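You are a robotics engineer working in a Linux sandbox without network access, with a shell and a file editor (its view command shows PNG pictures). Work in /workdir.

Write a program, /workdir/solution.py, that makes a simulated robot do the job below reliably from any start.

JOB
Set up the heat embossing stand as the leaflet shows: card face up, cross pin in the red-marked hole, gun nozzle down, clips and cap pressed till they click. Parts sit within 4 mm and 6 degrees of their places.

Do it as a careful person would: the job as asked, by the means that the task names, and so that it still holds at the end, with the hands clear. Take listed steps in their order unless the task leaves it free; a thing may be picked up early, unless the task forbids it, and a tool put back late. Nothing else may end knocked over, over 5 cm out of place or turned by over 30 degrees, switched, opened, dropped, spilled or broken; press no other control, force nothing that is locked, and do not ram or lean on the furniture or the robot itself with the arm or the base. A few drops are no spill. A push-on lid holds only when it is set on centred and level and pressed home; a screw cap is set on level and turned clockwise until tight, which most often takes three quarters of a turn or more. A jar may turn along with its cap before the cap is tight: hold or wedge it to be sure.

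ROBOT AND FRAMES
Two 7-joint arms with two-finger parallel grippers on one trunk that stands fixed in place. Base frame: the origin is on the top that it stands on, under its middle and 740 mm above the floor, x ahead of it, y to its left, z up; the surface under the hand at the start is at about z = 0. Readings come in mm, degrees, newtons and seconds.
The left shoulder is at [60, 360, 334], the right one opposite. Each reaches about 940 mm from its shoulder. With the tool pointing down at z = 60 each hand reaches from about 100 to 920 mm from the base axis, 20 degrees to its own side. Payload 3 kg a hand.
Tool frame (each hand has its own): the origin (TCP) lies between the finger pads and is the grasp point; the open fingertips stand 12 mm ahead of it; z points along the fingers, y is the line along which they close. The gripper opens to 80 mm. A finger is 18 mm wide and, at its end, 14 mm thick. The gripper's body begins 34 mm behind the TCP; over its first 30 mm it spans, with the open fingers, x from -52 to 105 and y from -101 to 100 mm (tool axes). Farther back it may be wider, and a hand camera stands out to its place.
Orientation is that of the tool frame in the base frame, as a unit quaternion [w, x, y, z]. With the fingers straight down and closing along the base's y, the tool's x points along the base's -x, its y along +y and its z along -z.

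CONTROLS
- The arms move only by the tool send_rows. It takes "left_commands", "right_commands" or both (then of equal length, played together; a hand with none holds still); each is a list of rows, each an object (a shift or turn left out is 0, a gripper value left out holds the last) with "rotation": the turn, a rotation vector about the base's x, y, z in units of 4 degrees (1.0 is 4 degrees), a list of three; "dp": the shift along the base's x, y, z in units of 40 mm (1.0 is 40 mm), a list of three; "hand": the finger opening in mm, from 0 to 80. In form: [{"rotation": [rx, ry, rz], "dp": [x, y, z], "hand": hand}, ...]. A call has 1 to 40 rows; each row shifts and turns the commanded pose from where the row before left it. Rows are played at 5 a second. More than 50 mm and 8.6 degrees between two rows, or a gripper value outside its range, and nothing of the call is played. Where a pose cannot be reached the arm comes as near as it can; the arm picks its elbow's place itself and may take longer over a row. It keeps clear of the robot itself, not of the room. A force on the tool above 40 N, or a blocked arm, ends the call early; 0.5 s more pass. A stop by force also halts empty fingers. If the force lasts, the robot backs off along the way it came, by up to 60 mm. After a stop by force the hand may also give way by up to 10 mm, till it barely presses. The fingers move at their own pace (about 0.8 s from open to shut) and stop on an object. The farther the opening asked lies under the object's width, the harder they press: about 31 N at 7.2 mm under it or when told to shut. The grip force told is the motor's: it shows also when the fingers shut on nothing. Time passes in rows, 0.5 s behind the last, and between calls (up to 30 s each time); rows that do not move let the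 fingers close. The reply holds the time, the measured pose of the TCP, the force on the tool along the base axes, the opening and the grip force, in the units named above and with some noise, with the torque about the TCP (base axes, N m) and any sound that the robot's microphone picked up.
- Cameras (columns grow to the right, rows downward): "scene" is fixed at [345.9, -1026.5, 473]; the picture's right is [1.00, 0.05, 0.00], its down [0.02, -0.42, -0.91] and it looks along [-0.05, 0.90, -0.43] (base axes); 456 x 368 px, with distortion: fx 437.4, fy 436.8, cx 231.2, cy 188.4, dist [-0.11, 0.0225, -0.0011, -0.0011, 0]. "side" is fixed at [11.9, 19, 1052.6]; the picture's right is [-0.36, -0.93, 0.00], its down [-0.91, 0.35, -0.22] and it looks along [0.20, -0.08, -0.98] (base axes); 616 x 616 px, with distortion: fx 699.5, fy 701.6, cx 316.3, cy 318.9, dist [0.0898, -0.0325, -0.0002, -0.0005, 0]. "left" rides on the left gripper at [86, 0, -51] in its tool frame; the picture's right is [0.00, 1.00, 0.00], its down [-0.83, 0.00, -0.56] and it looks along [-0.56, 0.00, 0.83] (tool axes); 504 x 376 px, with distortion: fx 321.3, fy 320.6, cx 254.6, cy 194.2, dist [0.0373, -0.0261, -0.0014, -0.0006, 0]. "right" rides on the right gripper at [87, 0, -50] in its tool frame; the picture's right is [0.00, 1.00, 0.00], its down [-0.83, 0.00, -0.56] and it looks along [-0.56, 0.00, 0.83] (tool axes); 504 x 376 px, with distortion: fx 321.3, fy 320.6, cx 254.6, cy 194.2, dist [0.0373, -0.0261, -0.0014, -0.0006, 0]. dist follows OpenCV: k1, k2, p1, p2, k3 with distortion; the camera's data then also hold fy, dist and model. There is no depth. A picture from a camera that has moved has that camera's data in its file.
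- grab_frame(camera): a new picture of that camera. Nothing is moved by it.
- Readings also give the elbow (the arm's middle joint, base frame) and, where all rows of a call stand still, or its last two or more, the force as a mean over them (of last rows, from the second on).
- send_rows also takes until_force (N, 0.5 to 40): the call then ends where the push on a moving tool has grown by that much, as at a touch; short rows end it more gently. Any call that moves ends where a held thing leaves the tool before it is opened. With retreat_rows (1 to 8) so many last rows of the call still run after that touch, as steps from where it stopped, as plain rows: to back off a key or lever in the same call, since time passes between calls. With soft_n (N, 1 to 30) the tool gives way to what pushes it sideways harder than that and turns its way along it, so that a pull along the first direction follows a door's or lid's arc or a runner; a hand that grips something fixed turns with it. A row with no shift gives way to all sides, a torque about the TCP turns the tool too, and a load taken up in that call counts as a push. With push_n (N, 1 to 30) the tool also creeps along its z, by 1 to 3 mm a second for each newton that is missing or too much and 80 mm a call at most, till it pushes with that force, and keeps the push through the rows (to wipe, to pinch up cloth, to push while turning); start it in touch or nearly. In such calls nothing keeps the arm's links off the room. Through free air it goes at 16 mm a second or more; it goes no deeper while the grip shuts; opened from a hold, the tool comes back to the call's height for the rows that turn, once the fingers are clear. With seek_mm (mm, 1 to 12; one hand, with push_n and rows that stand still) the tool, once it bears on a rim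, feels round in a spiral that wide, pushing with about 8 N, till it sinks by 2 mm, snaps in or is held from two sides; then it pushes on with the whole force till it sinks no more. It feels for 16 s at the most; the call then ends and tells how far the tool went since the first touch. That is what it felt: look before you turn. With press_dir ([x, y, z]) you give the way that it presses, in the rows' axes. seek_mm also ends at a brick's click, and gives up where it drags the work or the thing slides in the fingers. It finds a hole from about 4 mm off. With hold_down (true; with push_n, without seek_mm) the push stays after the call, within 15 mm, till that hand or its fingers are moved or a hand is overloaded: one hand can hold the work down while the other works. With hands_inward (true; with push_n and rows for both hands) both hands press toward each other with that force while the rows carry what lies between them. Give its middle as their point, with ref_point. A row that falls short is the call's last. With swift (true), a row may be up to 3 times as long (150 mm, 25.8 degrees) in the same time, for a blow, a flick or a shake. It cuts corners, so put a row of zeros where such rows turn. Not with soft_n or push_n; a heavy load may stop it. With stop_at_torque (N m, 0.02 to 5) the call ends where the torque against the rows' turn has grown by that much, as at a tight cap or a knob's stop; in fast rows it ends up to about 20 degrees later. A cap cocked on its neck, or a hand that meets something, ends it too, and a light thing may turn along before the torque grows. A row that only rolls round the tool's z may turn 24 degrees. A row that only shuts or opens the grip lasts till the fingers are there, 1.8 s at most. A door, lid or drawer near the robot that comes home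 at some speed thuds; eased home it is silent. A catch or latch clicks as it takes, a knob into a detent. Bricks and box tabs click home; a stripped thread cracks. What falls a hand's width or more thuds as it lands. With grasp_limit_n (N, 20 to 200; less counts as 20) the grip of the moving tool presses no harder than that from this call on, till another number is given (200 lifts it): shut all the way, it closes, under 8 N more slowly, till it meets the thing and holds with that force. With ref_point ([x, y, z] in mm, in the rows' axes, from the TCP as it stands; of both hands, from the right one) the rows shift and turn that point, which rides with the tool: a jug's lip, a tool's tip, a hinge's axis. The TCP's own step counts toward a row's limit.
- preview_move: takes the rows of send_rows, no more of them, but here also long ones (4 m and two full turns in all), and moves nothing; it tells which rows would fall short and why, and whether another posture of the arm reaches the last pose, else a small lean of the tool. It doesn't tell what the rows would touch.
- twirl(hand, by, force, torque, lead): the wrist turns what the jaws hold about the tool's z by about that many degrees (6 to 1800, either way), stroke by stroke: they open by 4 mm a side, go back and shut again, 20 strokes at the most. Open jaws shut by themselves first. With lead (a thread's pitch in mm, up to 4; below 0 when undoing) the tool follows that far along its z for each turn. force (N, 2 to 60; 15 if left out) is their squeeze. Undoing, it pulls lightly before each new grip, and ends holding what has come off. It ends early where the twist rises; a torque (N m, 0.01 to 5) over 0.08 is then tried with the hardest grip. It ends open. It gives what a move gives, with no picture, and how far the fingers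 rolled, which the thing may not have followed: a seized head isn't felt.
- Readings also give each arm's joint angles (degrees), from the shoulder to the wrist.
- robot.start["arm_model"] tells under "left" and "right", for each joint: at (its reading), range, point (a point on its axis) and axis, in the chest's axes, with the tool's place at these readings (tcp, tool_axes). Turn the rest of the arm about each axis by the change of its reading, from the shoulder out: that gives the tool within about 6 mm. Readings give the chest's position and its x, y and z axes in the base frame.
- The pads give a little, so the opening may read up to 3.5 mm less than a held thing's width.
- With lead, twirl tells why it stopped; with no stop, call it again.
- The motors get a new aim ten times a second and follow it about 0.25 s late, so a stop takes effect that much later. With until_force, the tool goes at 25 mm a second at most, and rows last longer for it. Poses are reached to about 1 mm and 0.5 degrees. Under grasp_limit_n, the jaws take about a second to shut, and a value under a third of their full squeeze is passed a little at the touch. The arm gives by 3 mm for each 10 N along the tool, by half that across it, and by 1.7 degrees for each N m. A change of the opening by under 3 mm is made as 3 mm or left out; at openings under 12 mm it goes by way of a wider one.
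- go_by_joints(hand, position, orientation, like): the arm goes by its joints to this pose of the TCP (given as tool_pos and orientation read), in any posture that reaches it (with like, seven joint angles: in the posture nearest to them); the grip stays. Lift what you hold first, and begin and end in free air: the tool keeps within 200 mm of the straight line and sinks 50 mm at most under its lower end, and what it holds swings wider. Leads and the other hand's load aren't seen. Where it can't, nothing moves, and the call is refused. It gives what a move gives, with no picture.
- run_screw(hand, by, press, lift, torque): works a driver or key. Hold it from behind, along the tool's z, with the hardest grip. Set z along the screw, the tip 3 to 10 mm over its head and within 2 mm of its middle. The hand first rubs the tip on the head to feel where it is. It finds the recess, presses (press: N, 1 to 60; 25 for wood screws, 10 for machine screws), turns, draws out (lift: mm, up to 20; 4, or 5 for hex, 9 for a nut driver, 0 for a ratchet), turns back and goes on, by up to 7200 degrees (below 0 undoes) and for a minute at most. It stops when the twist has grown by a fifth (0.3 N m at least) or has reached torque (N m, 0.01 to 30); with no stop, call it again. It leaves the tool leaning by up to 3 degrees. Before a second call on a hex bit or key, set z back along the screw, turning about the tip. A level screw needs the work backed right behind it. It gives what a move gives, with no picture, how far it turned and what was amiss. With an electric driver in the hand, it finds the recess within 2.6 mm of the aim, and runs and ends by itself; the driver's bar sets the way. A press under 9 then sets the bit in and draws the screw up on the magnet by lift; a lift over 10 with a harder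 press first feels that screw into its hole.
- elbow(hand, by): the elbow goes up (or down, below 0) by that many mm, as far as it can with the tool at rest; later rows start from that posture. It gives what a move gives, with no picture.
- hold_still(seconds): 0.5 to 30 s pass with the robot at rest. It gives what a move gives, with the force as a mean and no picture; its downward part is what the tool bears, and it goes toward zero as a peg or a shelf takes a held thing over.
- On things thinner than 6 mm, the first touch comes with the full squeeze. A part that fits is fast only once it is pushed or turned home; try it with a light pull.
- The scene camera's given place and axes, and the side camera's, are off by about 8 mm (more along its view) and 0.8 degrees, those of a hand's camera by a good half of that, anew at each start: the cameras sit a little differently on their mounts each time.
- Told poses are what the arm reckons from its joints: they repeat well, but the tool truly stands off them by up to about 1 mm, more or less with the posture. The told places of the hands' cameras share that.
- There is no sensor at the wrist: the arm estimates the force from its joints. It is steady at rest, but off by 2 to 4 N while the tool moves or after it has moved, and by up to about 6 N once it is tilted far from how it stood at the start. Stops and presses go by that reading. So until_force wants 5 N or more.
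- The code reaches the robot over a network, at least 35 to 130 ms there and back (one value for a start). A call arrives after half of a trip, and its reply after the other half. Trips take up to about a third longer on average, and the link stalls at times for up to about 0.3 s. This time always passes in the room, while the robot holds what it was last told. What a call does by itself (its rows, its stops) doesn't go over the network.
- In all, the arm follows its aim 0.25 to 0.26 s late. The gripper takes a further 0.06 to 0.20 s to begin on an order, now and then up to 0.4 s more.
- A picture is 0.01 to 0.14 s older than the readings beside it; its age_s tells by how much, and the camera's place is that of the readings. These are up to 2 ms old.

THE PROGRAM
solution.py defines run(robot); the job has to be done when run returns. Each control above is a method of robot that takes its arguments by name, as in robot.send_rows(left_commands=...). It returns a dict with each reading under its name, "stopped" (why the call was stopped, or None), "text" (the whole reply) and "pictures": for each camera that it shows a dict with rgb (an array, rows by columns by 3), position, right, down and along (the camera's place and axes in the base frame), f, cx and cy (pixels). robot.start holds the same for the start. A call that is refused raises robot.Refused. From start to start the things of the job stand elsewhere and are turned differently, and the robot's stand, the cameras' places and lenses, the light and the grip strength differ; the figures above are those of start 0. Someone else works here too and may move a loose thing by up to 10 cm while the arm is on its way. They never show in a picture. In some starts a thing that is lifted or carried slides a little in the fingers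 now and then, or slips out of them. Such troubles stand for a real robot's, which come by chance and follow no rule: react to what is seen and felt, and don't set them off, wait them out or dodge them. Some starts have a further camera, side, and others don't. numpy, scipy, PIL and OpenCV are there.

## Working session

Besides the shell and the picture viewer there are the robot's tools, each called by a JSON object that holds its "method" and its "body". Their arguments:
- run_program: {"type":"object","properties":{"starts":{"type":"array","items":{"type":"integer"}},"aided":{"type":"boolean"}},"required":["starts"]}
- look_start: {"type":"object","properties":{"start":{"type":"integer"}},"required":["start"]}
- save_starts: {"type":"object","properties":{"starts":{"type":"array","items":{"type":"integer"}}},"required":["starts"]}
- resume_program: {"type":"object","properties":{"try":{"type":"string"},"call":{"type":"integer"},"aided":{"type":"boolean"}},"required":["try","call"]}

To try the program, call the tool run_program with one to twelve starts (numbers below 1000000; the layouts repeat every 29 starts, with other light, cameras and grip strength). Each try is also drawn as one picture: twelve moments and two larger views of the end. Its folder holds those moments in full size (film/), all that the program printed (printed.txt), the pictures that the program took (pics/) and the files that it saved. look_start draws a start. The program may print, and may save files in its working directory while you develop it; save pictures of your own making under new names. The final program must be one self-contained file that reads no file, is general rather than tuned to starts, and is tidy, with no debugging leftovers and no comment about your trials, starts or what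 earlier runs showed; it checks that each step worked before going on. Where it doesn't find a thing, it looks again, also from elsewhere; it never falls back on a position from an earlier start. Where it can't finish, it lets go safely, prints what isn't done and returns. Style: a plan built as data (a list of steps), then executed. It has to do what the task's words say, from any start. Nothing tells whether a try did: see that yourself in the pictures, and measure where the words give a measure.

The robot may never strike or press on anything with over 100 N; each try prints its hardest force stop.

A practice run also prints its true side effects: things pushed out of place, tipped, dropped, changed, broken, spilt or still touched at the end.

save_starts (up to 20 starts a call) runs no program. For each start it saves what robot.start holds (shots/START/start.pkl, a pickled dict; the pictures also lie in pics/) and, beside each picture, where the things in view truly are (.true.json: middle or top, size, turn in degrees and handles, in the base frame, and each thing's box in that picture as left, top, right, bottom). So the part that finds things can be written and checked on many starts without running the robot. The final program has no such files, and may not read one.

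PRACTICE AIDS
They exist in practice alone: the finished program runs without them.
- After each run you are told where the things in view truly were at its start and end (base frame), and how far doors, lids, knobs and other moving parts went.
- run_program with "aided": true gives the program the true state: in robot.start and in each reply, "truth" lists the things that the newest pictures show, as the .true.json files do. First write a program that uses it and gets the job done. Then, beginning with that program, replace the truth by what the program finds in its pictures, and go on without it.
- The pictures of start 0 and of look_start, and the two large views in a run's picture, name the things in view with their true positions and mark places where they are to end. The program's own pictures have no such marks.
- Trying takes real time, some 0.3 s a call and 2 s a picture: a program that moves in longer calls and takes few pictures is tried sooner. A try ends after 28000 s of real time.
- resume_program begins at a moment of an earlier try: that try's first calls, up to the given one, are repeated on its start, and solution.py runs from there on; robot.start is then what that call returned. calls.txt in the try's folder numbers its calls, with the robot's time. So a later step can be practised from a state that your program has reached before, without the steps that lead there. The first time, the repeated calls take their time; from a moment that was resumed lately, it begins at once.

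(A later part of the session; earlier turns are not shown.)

```bash
cd /workdir && ls && wc -l src/*.py && cat build.py dbg.py res.py ed.py
```

```text
base.py
build.py
dbg.py
dev.py
ed.py
exp.py
geo.py
main.py
mc.py
meas.py
mk.py
mont.py
ov.py
p1.py
p2.py
pics
pl.py
pl2.py
res.py
runs
s1.py
s2.py
s3.py
scenes
shape.py
shots
solution.py
src
src_022
src_037
start0
t1.py
t10.py
t11.py
t12.py
t13.py
t14.py
t15.py
t2.py
t3.py
t4.py
t5.py
t6.py
t7.py
t8.py
t9.py
tab.py
v
why.py
x1.py
x2.py
x3.py
x4.py
  294 src/a_geometry.py
  178 src/b_shapes.py
  277 src/c_vision.py
  118 src/d_finding.py
  186 src/e_arm.py
  198 src/f_scene.py
  206 src/g_planning.py
  329 src/h_skills.py
  106 src/i_plan.py
 1892 total
import sys,glob
s=''.join(open(f).read() for f in sorted(glob.glob('/workdir/src/*.py')))
if 'final' not in sys.argv: s+=open('/workdir/dbg.py').read()+f'ONLY = {sys.argv[1:]}\n'
compile(s,'s','exec'); open('/workdir/solution.py','w').write(s); print(len(s.split('\n')),'lines')


# ======== DEBUG
PROFILE = False
DROPS = 3
import time as _time, traceback as _tb
np.set_printoptions(precision=1, suppress=True, linewidth=200)
_T = {'truth': [], 't': 0, 'n': 0, 'seen': set()}
_NAMES = {'tile': 'white tile', 'card': 'powdered card', 'column': 'square column', 'pin': 'cross pin', 'holder': 'holder arm', 'cap': 'column cap',
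          'gun': 'heat gun', 'first clip': 'red clip', 'second clip': 'red clip', 'base': 'stand base'}
def _err(part):
    if part.lost: return 'lost'
    key = _NAMES.get(part.name, part.name.replace(' pot', ' powder pot'))
    c = [t for t in _T['truth'] if key in t['name']]
    if not c: return f'at{part.body.middle} lean {angle(part.body.pose[:3,2],Z):.1f}'
    t = min(c, key=lambda t: distance(part.body.middle, t['centre']))
    return f"e{part.body.middle - t['centre']} lean {angle(part.body.pose[:3,2],-Z if part.name=='pin' else Z):.1f}/{t['tilt']}" + (f" yaw {np.degrees(np.arctan2(part.body.pose[1,0],part.body.pose[0,0])):.1f}/{t['yaw']:.0f}" if len(getattr(part.kind,'spins',()))<3 else '')
def _log(*a): open('log.txt', 'a').write(' '.join(f"[{_T['n']} {_T['t']:.0f}] {' '.join(map(str, a))}".split()).replace('[ ', '[') + '\n')
_print = print
def print(*a): _log('PRINT', *a); _print(*a)
class _Robot:
    def __init__(s, r): s.r = r; s.start = r.start; s.Refused = r.Refused; _T['truth'] = r.start.get('truth', [])
    def __getattr__(s, k):
        def call(**kw):
            _T['n'] += 1
            rep = getattr(s.r, k)(**kw)
            if k == 'grab_frame': new = rep.get('truth', []); _T['truth'] = new + [t for t in _T['truth'] if not any(n['name'] == t['name'] for n in new)]
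            _T['t'] = rep.get('t', _T['t']); old = _T.get('rep'); _T['rep'] = rep if 'left_elbow' in rep else old
            if 'left_elbow' in rep: _T['elbow'] = np.maximum(_T.get('elbow', -999), [rep['left_elbow'][1], -rep['right_elbow'][1], -min(rep['left_elbow'][2], rep['right_elbow'][2])])
            if k == 'go_by_joints': h = kw['hand']; _log('    joints', h, np.round(old[h + '_joint angles']), '->', np.round(rep[h + '_joint angles']), round(rep['t'] - old['t'], 1), 's', np.round(rep[h + '_tool_pos']))
            if k == 'elbow': h = kw['hand']; _log('    elbow', h, np.round(old[h + '_elbow']), '->', np.round(rep[h + '_elbow']), np.round(rep[h + '_joint angles']), 'tool moved', round(distance(np.array(old[h + '_tool_pos']), rep[h + '_tool_pos']), 1))
            for key in rep:
                if key not in s.start and key not in ('truth',):
                    if 'hand out of reach' in key and k == 'elbow' or key.startswith(('stops so far', 'hardest press', 'taken', 'stopped in')) or 'allow a turn' in key or 'mean force' in key: continue
                    if 'force on the tool' not in key and (k != 'preview_move' or 'short' in key): _log('   ', k, key, '=', str(rep[key])[:150], *([rep['left_contact_force'][2], rep['right_contact_force'][2]] if key == 'heard' else []))
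            if rep.get('stopped') and 'as much as was asked' not in rep['stopped']: _log('    STOPPED', rep['stopped'][:160])
            return rep
        return call
def _wrap(owner, name, after):
    f = owner[name] if isinstance(owner, dict) else getattr(owner, name)
    def g(*a, **k):
        t0 = _time.process_time(); r = f(*a, **k); _T['cpu'] = _time.process_time() - t0; after(r, *a, **k); return r
    owner.__setitem__(name, g) if isinstance(owner, dict) else setattr(owner, name, g)
def _tool(p): return f"{p[:3,3].round()} tilt {angle(p[:3,2],-Z):.0f} cam {np.degrees(np.arctan2(p[1,0],p[0,0])):.0f}"
def _leg(r, scene, part, place, *a):
    r and _log('leg', part.name, r.arm.name, _tool(r.taking), '->', _tool(r.leaving), 'STAGE' if r.place is not place else '', f"{_T['cpu']:.1f}s")
_wrap(globals(), 'best_leg', _leg)
_wrap(Scene, 'refine', lambda r, s, p, v: _log('  refine', '' if r else 'NO', p.name, _err(p), f"{agreement(p.body,[v],s.others(p)):.2f}", len(p.views)))
_wrap(Scene, 'track', lambda r, s, v: _log('  track', *[f"{p.name} {_err(p)} {agreement(p.body,v,s.others(p)):.2f} |" for p in (s.base, *[q for q in s.parts.values() if q.place and q.kind.play])]))
_wrap(Scene, 'confirm', lambda r, s, p, v: _log('  confirm', 'ok' if r else 'NO', p.name, _err(p), f"{agreement(p.body,v,s.others(p)):.2f}"))
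_wrap(Scene, 'measure_load', lambda r, s, arm, v: _log('  load', arm.load.name, _err(arm.load), f"{agreement(arm.load.body,[v],s.others(arm.load)):.2f}"))
_REC = []; _VIEWS = []
def _rec(tag, s, p, v):
    _REC.append(dict(tag=tag, n=_T['n'], name=p.name, view=v.index, mount=v.mount.pose, tool=v.tool, gap=v.gap,
                     poses={q.name: q.body.pose for q in (s.base, *s.parts.values()) if not q.lost}, truth=_T['truth']))
def _look(v, arm): v.index = len(_VIEWS); _VIEWS.append(dict(tool=v.tool, gap=v.gap, mount=v.mount))
_wrap(Arm, 'look', _look)
_wrap(Scene, 'refine', lambda r, s, p, v: _rec('refine', s, p, v))
_wrap(Scene, 'track', lambda r, s, v: v and _rec('track', s, s.base, v[-1]))
_wrap(Scene, 'confirm', lambda r, s, p, v: v and _rec('confirm', s, p, v[-1]))
_wrap(Scene, 'measure_load', lambda r, s, arm, v: _rec('load', s, arm.load, v))
_wrap(Scene, "find", lambda r, s, p, *a: _log('  find', p.name, _err(p)))
def _feel(r, arm, pose, *a, **k):
    rep = _T['rep']; r and _log('  feel', 'touch' if r else 'free', arm.pose[:3,3] - pose[:3,3], 'F', rep[arm.name + '_contact_force'], 'gap', arm.gap)
_wrap(Arm, 'feel', _feel)
_wrap(globals(), 'feel_home', lambda r, *a: _log(f'  short {r:.1f}'))
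_wrap(Arm, 'wiggle', lambda r, arm, *a: _log('  wiggle', arm.pose[:3,3], _T['rep'][arm.name + '_contact_force']))
_wrap(Arm, 'shut', lambda r, arm, *a: _log('  shut', arm.gap, np.round(_T['rep'][arm.name + '_joint angles']), np.round(posture(arm.side, arm.pose)) - [0,0,0,45]))
_wrap(Arm, 'settle', lambda r, arm, pose, *a: _log('  settle', arm.pose[:3,3] - pose[:3,3], np.round(_T['rep'][arm.name + '_joint angles']), np.round(posture(arm.side, arm.pose)) - [0,0,0,45]))
_make_plan = make_plan
def make_plan(scene, views):
    import pickle
    plan = _make_plan(scene, views)
    return [s for s in plan if not ONLY or any(k in s.part.name for k in ONLY)]
_run = run
def run(robot):
    import cProfile, resource; pr = cProfile.Profile(_time.process_time) if PROFILE else None
    try: pr.runcall(_run, _Robot(robot)) if pr else _run(_Robot(robot))
    except Exception as e: _log('EXC', repr(e) if isinstance(e, Trouble) else _tb.format_exc()[-700:])
    import pickle; pickle.dump(dict(rec=_REC, views=[{**v, 'mount': v['mount'].pose} for v in _VIEWS]), open('rec.pkl', 'wb'))
    pr and pr.dump_stats('prof.out')
    _log('cpu', round(_time.process_time()), 'MB', resource.getrusage(0).ru_maxrss // 1000, 'elbow', _T['elbow'].round())
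_inspect = inspect
def inspect(scene): _log('inspect'); _inspect(scene)
_follow = Arm.follow
def _dropping(arm, poses, opening=None):
    import inspect as _i
    if 'drops' not in _T:
        rng = _T['rng'] = np.random.default_rng(int(abs(arm.robot.start['left_tool_pos'][1]) * 10) + DROPS)
        pool = DROP_POOL or list(KINDS); _T['drops'] = list(rng.choice(pool, min(DROPS, len(pool)), replace=False)); DROPS and _log('PRINT drops', *_T['drops'])
    key = arm.load and arm.load.name.replace('first ', '').replace('second ', '')
    if key in _T['drops'] and len(poses) > 3 and 'travel' in [f.function for f in _i.stack()[:4]]:
        _T['drops'].remove(key); k = _T['rng'].integers(1, len(poses) + 1); _follow(arm, poses[:k]); part = arm.load
        _log('PRINT forced drop', key, (arm.pose @ part.in_hand)[:3, 3].round())
        arm.load = None; arm.send([{'hand': arm.gap + 6}, {}, {}, {}]); arm.load = part; arm.shut()
        return _follow(arm, poses[k:] or poses[-1:])
    _follow(arm, poses, opening)
Arm.follow = _dropping
DROP_POOL = []
import sys,glob,re
"res.py run: short report"
for d in sorted(glob.glob(f'runs/{sys.argv[1]}_start*'),key=lambda d:int(d.split('start')[1])):
    try: L=open(d+'/log.txt').read().split('\n')
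    except Exception: print(d,'no log'); continue
    print('==',d, 'legs',sum('shut' in l and 'PRINT' not in l for l in L),'wiggles',sum('wiggle' in l for l in L),'previews short',sum('preview_move' in l for l in L), 'stage',sum('STAGE' in l for l in L), L[-2])
    last=None; n=0
    for l in L:
        if re.search('PRINT|EXC|STOPPED|leant|out of reach',l):
            k=l.split('] ',1)[-1]
            if k!=last and 'held thing' not in k and 'elbow' not in k and n<int(sys.argv[2] if len(sys.argv)>2 else 9): print('  ',l[:170]); n+=1
            last=k
def sub(f,a,b,n=1):
    f='/workdir/src/'+[x for x in __import__('os').listdir('/workdir/src') if x.startswith(f)][0]
    s=open(f).read(); assert a in s,(f,a); assert n!=1 or s.count(a)==1,('many',f,a); open(f,'w').write(s.replace(a,b))
```

```bash
cd /workdir && cat src/a_geometry.py src/b_shapes.py
```

```text
"""Set up the heat embossing stand as its leaflet shows.

Every part is described by a few prisms. The hand cameras find it by its colour and measure it by
fitting the edges of those prisms; the same prisms serve to plan grips and paths that touch nothing
else. Lengths are in mm, angles in degrees, forces in N; poses are 4 x 4 matrices in the base frame.
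"""
import itertools
from contextlib import suppress
from copy import copy
from dataclasses import dataclass, field, replace
from functools import cache, cached_property

import cv2
import numpy as np
from scipy.spatial.transform import Rotation

X, Y, Z = np.eye(3)


class Trouble(Exception):
    """A step did not work; the text says what was seen or felt."""


# ---------------------------------------------------------------- poses

def unit(vectors):
    return vectors / np.maximum(np.linalg.norm(vectors, axis=-1, keepdims=True), 1e-9)


def dot(a, b):
    return (a * b).sum(-1)


def frame(rotation, position):
    pose = np.eye(4)
    pose[:3, :3], pose[:3, 3] = rotation, position
    return pose


def shift(vector):
    return frame(np.eye(3), vector)


def turn(vector, about=(0, 0, 0)):
    """The turn by a rotation vector about a point."""
    rotation = Rotation.from_rotvec(np.radians(vector)).as_matrix()
    return frame(rotation, about - rotation @ about)


def inverse(pose):
    return frame(pose[:3, :3].T, -pose[:3, 3] @ pose[:3, :3])


def carry(pose, points):
    """Points of a frame as seen from outside it; for a stack of poses, once for each."""
    points = np.asarray(points)
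    offset = pose[..., :3, 3] if points.ndim == 1 else pose[..., None, :3, 3]
    return points @ np.swapaxes(pose[..., :3, :3], -1, -2) + offset


def turn_between(start, end):
    return np.degrees(Rotation.from_matrix(end[:3, :3] @ start[:3, :3].T).as_rotvec())


def angle(a, b):
    return np.degrees(np.arccos(np.clip(dot(a, b), -1, 1)))


def swing(a, b):
    """The shortest rotation vector that takes direction a to direction b."""
    return unit(np.cross(a, b) + 1e-7 * Y) * angle(a, b)


def distance(a, b):
    return np.linalg.norm(a - b, axis=-1)


# ---------------------------------------------------------------- shapes

@dataclass(eq=False)
class Prism:
    """A box (size along x, y) or a round body (diameter at foot, top) along its part's z."""
    round: bool
    size: tuple
    heights: tuple
    paint: str = None
    at: tuple = (0, 0)
    bore: float = 0
    bevel: float = 0
    edges: str = "top foot side"

    @cached_property
    def middle(self):
        return np.array([*self.at, np.mean(self.heights)])

    @cached_property
    def half(self):
        across = [max(self.size)] * 2 if self.round else self.size
        return np.array([*across, np.ptp(self.heights)]) / 2

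    def outline(self, share, step, bore=False):
        """Points and outward normals round the prism at a share of its height."""
        z = self.heights[0] + share * np.ptp(self.heights)
        a, b = np.array((self.bore, self.bore) if bore else self.size) / 2
        if self.round:
            radius = a + share * (b - a)
            turns = np.linspace(0, 2 * np.pi, max(10, int(6.3 * radius / step)), endpoint=False)
            normals = np.c_[np.cos(turns), np.sin(turns), 0 * turns]
            points = radius * normals
        else:
            points, normals = [], []
            for normal, along, out, half in ((X, Y, a, b), (Y, X, b, a)):
                count = int(2 * half / step) + 1
                run = (np.arange(count)[:, None] - (count - 1) / 2) * 2 * half / (count + 0.4)
                for sign in (1, -1):
                    points.append(sign * out * normal + run * along)
                    normals.append(np.tile(sign * normal, (count, 1)))
            points, normals = np.vstack(points), np.vstack(normals)
        return points + [*self.at, z], -normals if bore else normals

    def skin(self, step):
        """Points all over the surface."""
        shares = np.linspace(0, 1, int(2 * self.half[2] / step) + 2)
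        points = [self.outline(share, step)[0] for share in shares]
        inner = self.bore / 2 / self.half[0]
        count = int((1 - inner) * min(self.half[:2]) / step) + 1
        for share, scale in itertools.product((0, 1), (np.arange(count) + 0.5) / count):
            scale = inner + (1 - inner) * scale
            rim = self.outline(share, step / scale)[0]
            points.append(self.middle + (rim - self.middle) * [scale, scale, 1])
        return np.vstack(points)

    def contour(self, eye, step):
        """Points and tangents of the edges that may show, and whether each is an outline."""
        found = []
        for name, share, up in (("top", 1, Z), ("foot", 0, -Z)):
            for bore in {False, self.bore > 0} if name in self.edges else ():
                points, normals = self.outline(share, step, bore)
                tangents, rays = np.cross(normals, up), eye - points
                outer = (dot(normals, rays) > 0) != (rays @ up > 0)
                if self.bevel and not bore:
                    bulge = unit(np.cross(tangents, rays))
                    bulge *= np.sign(dot(bulge, normals + up))[:, None]
                    bulge = np.where(outer[:, None], bulge, unit(normals + up))
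                    points = points + self.bevel * (bulge - normals - up)
                keep = outer | (self.bevel < 1.2) | bore
                found.append((points[keep], tangents[keep], outer[keep]))
        if "side" in self.edges:
            height = 2 * self.half[2]
            count = int(height / step) + 1
            shares = 0.5 + ((np.arange(count)[:, None] + 0.5) / count - 0.5) * (0.9 - 2 * self.bevel / height)
            axis = np.array([*self.at, self.heights[0]]) + shares * height * Z
            eye = eye - [*self.at, self.heights[0]]
            if self.round:
                foot, slope = self.size[0] / 2, (self.size[1] - self.size[0]) / 2 / height
                share = (foot + slope * eye[2]) / max(np.hypot(*eye[:2]), 1e-6)
                for sign in (1, -1) if abs(share) < 0.99 else ():
                    heading = np.arctan2(eye[1], eye[0]) + sign * np.arccos(share)
                    out = np.array([np.cos(heading), np.sin(heading), 0])
                    found.append((axis + (foot + slope * height * shares) * out,
                                  np.tile(unit(Z + slope * out), (count, 1)), np.full(count, True)))
            else:
                for signs in itertools.product((1, -1), repeat=2):
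                    facing = eye[:2] * signs > self.half[:2]
                    found.append((axis + [*(self.half[:2] * signs), 0], np.tile(Z, (count, 1)),
                                  np.full(count, facing[0] != facing[1])))
        return found

    def crossing(self, starts, rays, half):
        """Where rays enter and leave an endless prism of this kind and half size."""
        if self.round:
            a, b = dot(rays, rays), dot(starts, rays)
            root = np.sqrt(np.maximum(b * b - a * (dot(starts, starts) - half[0] ** 2), 0))
            return (-b - root) / a, (-b + root) / a
        low, high = (-half - starts) / rays, (half - starts) / rays
        return np.minimum(low, high).max(1), np.maximum(low, high).min(1)

    def hides(self, points, eye, grow):
        """Which of the points the prism, grown by so much, hides from the eye."""
        starts, rays = points - self.middle, eye - points + 1e-7
        half = self.half + grow - 0.35 * self.bevel
        if self.round:
            half[:2] -= np.ptp(self.size) / 2
        low, high = (-half[2] - starts[:, 2]) / rays[:, 2], (half[2] - starts[:, 2]) / rays[:, 2]
        enter, leave = self.crossing(starts[:, :2], rays[:, :2], half[:2])
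        enter = np.maximum(np.maximum(enter, np.minimum(low, high)), 0)
        leave = np.minimum(np.minimum(leave, np.maximum(low, high)), 1)
        hidden = leave > enter
        if self.bore:
            low, high = self.crossing(starts[:, :2], rays[:, :2], np.full(2, self.bore / 2 - grow))
            hidden &= (low > enter) | (high < leave)
        return hidden

    def gap(self, points):
        """The distance of points from the prism, below zero within it."""
        over = np.abs(points - self.middle)
        if self.round:
            over = np.c_[np.hypot(over[:, 0], over[:, 1]), over[:, 2]] - self.half[1:]
        else:
            over = over - self.half
        return np.linalg.norm(np.maximum(over, 0), axis=1) + np.minimum(over.max(1), 0)


def box(length, width, low, high, paint=None, **more):
    return Prism(False, (length, width), (low, high), paint, **more)


def tube(diameter, low, high, paint=None, top=None, **more):
    return Prism(True, (diameter, top or diameter), (low, high), paint, **more)


def hexagon(middle, radius):
    """Points and tangents along the sides of a flat hexagon, in the form of a contour."""
    normals = np.repeat([turn(heading * Z)[:3, 1] for heading in range(0, 360, 60)], 4, 0)
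    tangents = np.cross(normals, Z)
    shares = np.tile([-0.36, -0.12, 0.12, 0.36], 6)[:, None]
    return middle + radius * (normals + shares * tangents), tangents, np.full(len(normals), False)


@dataclass(eq=False)
class Shape:
    """Prisms, and the edges of what is printed on them."""
    prisms: list
    marks: tuple = ()

    @cached_property
    def bounds(self):
        return (np.min([p.middle - p.half for p in self.prisms], 0),
                np.max([p.middle + p.half for p in self.prisms], 0))

    @cached_property
    def middle(self):
        return np.mean(self.bounds, 0)

    @cached_property
    def radius(self):
        return distance(*self.bounds) / 2

    @cached_property
    def step(self):
        return 1.5 + self.radius / 25

    @cached_property
    def skin(self):
        """Points on the surface and the paint at each."""
        skins = [(prism.skin(2 * self.step), prism.paint) for prism in self.prisms]
        return (np.vstack([points for points, _ in skins]),
                np.concatenate([[paint or ""] * len(points) for points, paint in skins]))

    def contour(self, eye):
        found = [edge for prism in self.prisms for edge in prism.contour(eye, self.step)]
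        return [np.concatenate(column) for column in zip(*found, *self.marks)]

    def hides(self, points, eye, grow):
        return np.any([prism.hides(points, eye, grow) for prism in self.prisms], 0)

    def gap(self, points):
        return np.min([prism.gap(points) for prism in self.prisms], 0)


@dataclass(eq=False)
class Body:
    """A shape at a pose."""
    shape: Shape
    pose: np.ndarray

    @property
    def middle(self):
        return carry(self.pose, self.shape.middle)

    @property
    def points(self):
        return carry(self.pose, self.shape.skin[0])

    def moved(self, motion):
        return Body(self.shape, motion @ self.pose)

    def hides(self, points, eye, grow):
        back = inverse(self.pose)
        return self.shape.hides(carry(back, points), carry(back, eye), grow)

    def gap(self, points):
        """The distance of points from the body, below zero within it."""
        return self.shape.gap(carry(inverse(self.pose), points))

    def close(self, points, reach):
        """The indices of the points that may lie within reach of the body."""
        middle, half = self.middle, np.abs(self.pose[:3, :3]) @ np.ptp(self.shape.bounds, axis=0) / 2 + reach
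        found = np.flatnonzero(points[:, 2] < middle[2] + half[2])
        for axis in (1, 0):
            found = found[np.abs(points[found, axis] - middle[axis]) < half[axis]]
        return found


# ---------------------------------------------------------------- the kit

PLATE = 14
RINGS = [(-50, -86), (0, -86), (50, -86)]
SEAT = (-28, 35)
STUDS = [(-28, -18), (-28, 88)]
SOCKET = (48, 35)
HOLES = [62, 87, 112]
POWDERS = ["gold", "copper", "silver"]
HOLDER_REACH = 76

BASE = Shape(
    [box(149.6, 229.2, 0, PLATE, "slate", bevel=0.8),
     box(32.6, 32.6, PLATE, 43, "slate", at=SOCKET, bore=20.8, edges="top side")]
    + [tube(42, PLATE, 21.8, at=ring, bore=33) for ring in RINGS]
    + [prism for stud in STUDS for prism in (
        box(39.7, 15.7, PLATE, 19, at=stud, edges="top"),
        tube(16, 19, 25, at=stud, edges="top"),
        tube(5.8, 25, 32, at=stud, edges="top"))]
    + [box(3, 12, PLATE, 17, at=(SEAT[0] + x, SEAT[1] + y), edges="top")
       for x in (-30.6, 30.6) for y in (-36, 36)])
TILE = Shape([box(56, 88, 0, 8, "white", bevel=0.8)])
CARD = Shape([box(54, 80, 0, 3, "black")], [hexagon((0, y, 3), radius) for y in (-9, 9) for radius in (15.75, 17.05)])
CLIP = Shape([tube(34.2, 0, 3, "red", bevel=0.6), tube(18, 3, 18, "red", bevel=2.2, edges="top side")])
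POTS = {powder: Shape([tube(32, 0, 27, powder, bevel=1.2, edges="foot side"),
                       tube(34.2, 27, 37.4, "white", bevel=0.8),
                       tube(26.8, 37, 37.6, powder, edges="top")]) for powder in POWDERS}
COLUMN = Shape([box(19.8, 19.8, 0, 150, "steel"), tube(8, 150, 157.6, "steel", edges="top side")])
PIN = Shape([tube(18, 0, 16, "orange", bevel=0.95), tube(5.6, 16, 53, "steel", edges="side"),
             tube(5.6, 53, 56, top=2, edges="top")])
HOLDER = Shape([box(30.5, 30.5, 0, 32, "black", bore=20.6),
                box(36, 13.5, 0, 15.8, "black", at=(-32.5, 0), edges="top foot"),
                tube(54, 0, 15.8, "black", at=(-HOLDER_REACH, 0), bore=37.8)])
CAP = Shape([tube(28, 0, 8, "black", bevel=1.2, edges="foot"), tube(28, 2, 16, "black", bevel=3, edges="top side")])
GUN = Shape([tube(19, 0, 26, "steel", top=33.5, edges="foot side"),
             tube(37, 26, 44, "teal", edges="foot side"), tube(46, 44, 150, "teal"),
             tube(46, 150, 190, "black", bevel=7, edges="top side")])
BOARD = Shape([box(330, 780, 0, 9, "purple", edges="top")])
LEAFLET_FOOT = Shape([box(15, 420, 0, 1, "wood", at=(-7.5, 0)), box(15, 420, 0, 1, "white", at=(7.5, 0))])
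LEAFLET = Shape([box(315, 440, -60, 4, at=(150, 0))])
LEAFLET_SLOPE = 61

BLOCK = Shape([box(37, 37, 0, 22, "wood", bore=22)])
CHOCKS = Shape([box(6, 28, 0, 3, at=(11, 0)), box(10, 22, 0, 6.5, at=(44, 0))])
RAILS = Shape([box(150, 56, 0, 7, at=(115, 0))])
RIBS = Shape([box(46, 72, 0, 6)])

# ---------------------------------------------------------------- how the parts are gripped

DOWN = turn(180 * Y)
ROUND = range(0, 360, 10)


@dataclass(eq=False)
class Grip:
    """A tool pose in a part's frame, the part's width between the fingers there, and what it costs."""
    pose: np.ndarray
    width: float
    cost: float

    @cached_property
    def in_hand(self):
        return inverse(self.pose)


def across(width, points, tilts, backs=(0,), headings=(0,), cost=0):
    """Grips that close across a part's z, tilted from it and drawn back; earlier entries of a list are better."""
    return [Grip(shift(point) @ turn(heading * Z) @ turn(tilt * Y) @ DOWN @ shift(-back * Z), width,
                 cost + 0.25 * first + 0.3 * second + 0.015 * abs(abs(tilt) - tilts[0]))
            for first, point in enumerate(points) for second, back in enumerate(backs)
            for tilt in tilts for heading in headings]


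def end_to_end(length, backs=(0,)):
    """Grips that close on the two ends of a round part."""
    return [Grip(shift(length / 2 * Z) @ turn(roll * X) @ shift(-back * Z), length, 1 + 0.3 * rank)
            for rank, back in enumerate(backs) for roll in (90, -90)]


def both_ways(*tilts):
    return [sign * tilt for tilt in tilts for sign in (1, -1)[:1 + (tilt != 0)]]


def on_axis(*heights):
    return [(0, 0, height) for height in heights]


@dataclass(eq=False)
class Kind:
    """A sort of part.

    It lies at one of its leans, at first perhaps on a rest, and looks the same after any of its spins.
    Let go at one of its tips, it settles upright. Its spare grips serve where the usual ones have no room.
    In the stand it may have play and sag.
    """
    shape: Shape
    leans: tuple
    grips: list
    spares: list = ()
    spins: tuple = (0,)
    tips: tuple = ()
    squeeze: float = 200
    dig: float = 0
    rest: Shape = None
    play: tuple = None
    sags: tuple = (0,)


SQUARE = range(0, 360, 90)
SIDEWAYS = both_ways(90, 78, 102, 66, 114, 54, 126)
KINDS = {
    "gun": Kind(
        GUN, (90,), across(46, on_axis(105, 115, 95), both_ways(*range(90, 54, -5)), (0, 3)),
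        across(46, on_axis(80, 135, 60, 160), SIDEWAYS, (0, 6)), ROUND, rest=RAILS),
    "holder": Kind(
        HOLDER, (0,), across(13.5, [(-31, 0, z) for z in (15, 17, 19)], both_ways(*range(0, 46, 5)), (0,), (0, 180)),
        across(30.5, on_axis(28, 35), both_ways(0, 15, 30, 45), (0,), SQUARE)
        + across(54, [(-HOLDER_REACH, 0, z) for z in (16, 20)], both_ways(0, 20, 40), (0,), range(0, 360, 20)),
        play=(0.5, 0.5, 0.5, 0.7, 1.5, 2)),
    "card": Kind(
        CARD, (0,), [grip for tilt, back in ((0, 0), (12, 1.7), (24, 2.8)) for grip in across(
            54, [(0, y, 13.1) for y in both_ways(0, 12, 23, 33)], both_ways(tilt), (back,), (90, 270), tilt / 25)],
        squeeze=20, dig=2.6, rest=RIBS),
    "tile": Kind(
        TILE, (0,), across(56, [(0, y, 13.7) for y in both_ways(0, 10, 18, 27, 34)], both_ways(*range(0, 49, 8)),
                           (0, 1, 2, 3.5), (90, 270)), spins=(0, 180)),
    "column": Kind(
        COLUMN, (0, 90), across(20, on_axis(136), both_ways(*range(0, 91, 10)), (0,), SQUARE),
        across(20, on_axis(136, 110, 80, 50, 20), SIDEWAYS + both_ways(44), (4, 7), SQUARE),
        rest=BLOCK, play=(0.6, 0.6, 0.01, 0.01, 0.01, 1.5), sags=(0, 0.6, 1.2, 1.8, 2.4)),
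    "pin": Kind(
        PIN, (90,), across(18, on_axis(8, 6), [130, 137, 123, 116, 90, -90], (5, 6.5, 8, 9.5)),
        across(18, on_axis(8, 3, 13), SIDEWAYS, (7, 10)), range(0, 360, 5), rest=CHOCKS),
    "clip": Kind(
        CLIP, (0,), across(18, on_axis(17, 19, 21), both_ways(*range(0, 61, 10))),
        across(18, on_axis(15, 13), both_ways(*range(0, 70, 3)), (5, 8)), ROUND, (30,)),
    **{powder + " pot": Kind(
        POTS[powder], (0, 88), across(34, on_axis(31), both_ways(*range(0, 85, 6))),
        across(32, on_axis(14), SIDEWAYS, (0, 6)) + end_to_end(37.6, (0, 8)), ROUND) for powder in POWDERS},
    "cap": Kind(
        CAP, (0,), across(28, on_axis(14.5, 16.5, 18.5), both_ways(*range(0, 61, 10))),
        across(28, on_axis(10, 13), both_ways(*range(0, 70, 3)), (6, 9)), ROUND, (30,))}

# ---------------------------------------------------------------- the robot and its room

SIDES = {"left": 1, "right": -1}
SHOULDER = np.array([60, 360, 334])
PARKED_JOINTS = [0, 0, 0, 100, 0, 80, 0]
CAMERA = shift([86, 0, -50]) @ turn(-34.2 * Y) @ turn(90 * Z)
FINGERTIP = 12
PAD_CORNER = np.array([9.0, 9.35, 10.0])


def fingers(gap):
    """Both fingers in the tool frame."""
    return Shape([box(length, width, low, high, at=(0, side * (gap / 2 + out)))
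                  for side in (1, -1) for length, width, out, low, high in (
                      (18, 14, 7, -7, FINGERTIP), (19, 13, 13.5, -20, -7), (21, 16, 18, -36, -20))])


PALM = Shape([box(48, 204, -60, -35), box(66, 204, -110, -60), box(28, 34, -86, -46, at=(-39, 0)),
              box(38, 28, -88, -48, at=(89, 0)), box(40, 20, -115, -74, at=(52, 0))])
WRIST = tube(110, -270, -110)
TABLE, *ROOM = [Body(Shape([prism]), np.eye(4)) for prism in (
    box(3000, 3000, -500, 0), box(1000, 3000, 0, 1000, at=(1245, 0)), box(3000, 1000, 0, 1000, at=(0, 1095)),
    tube(108, 0, 52), box(164, 62, 0, 102, at=(-9, 0)), box(122, 52, 0, 1000, at=(-50, 0)),
    *(tube(204, 0, 420, at=SHOULDER[:2] * [1, side]) for side in SIDES.values()))]


@cache
def hand_points(gap):
    """Points on the hand in the tool frame, and the room that each one needs."""
    tips = np.vstack([prism.skin(7) for prism in fingers(gap).prisms])
    palm = np.vstack([prism.skin(14) for prism in PALM.prisms])
    palm, wrist = palm[(palm[:, 2] > -90) & (PALM.gap(palm) > -1)], WRIST.skin(30)
    return (np.vstack([tips, palm, wrist]),
            np.r_[np.interp(tips[:, 2], (-20, FINGERTIP), (3, 1)), [6] * len(palm), [12] * len(wrist)])
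```

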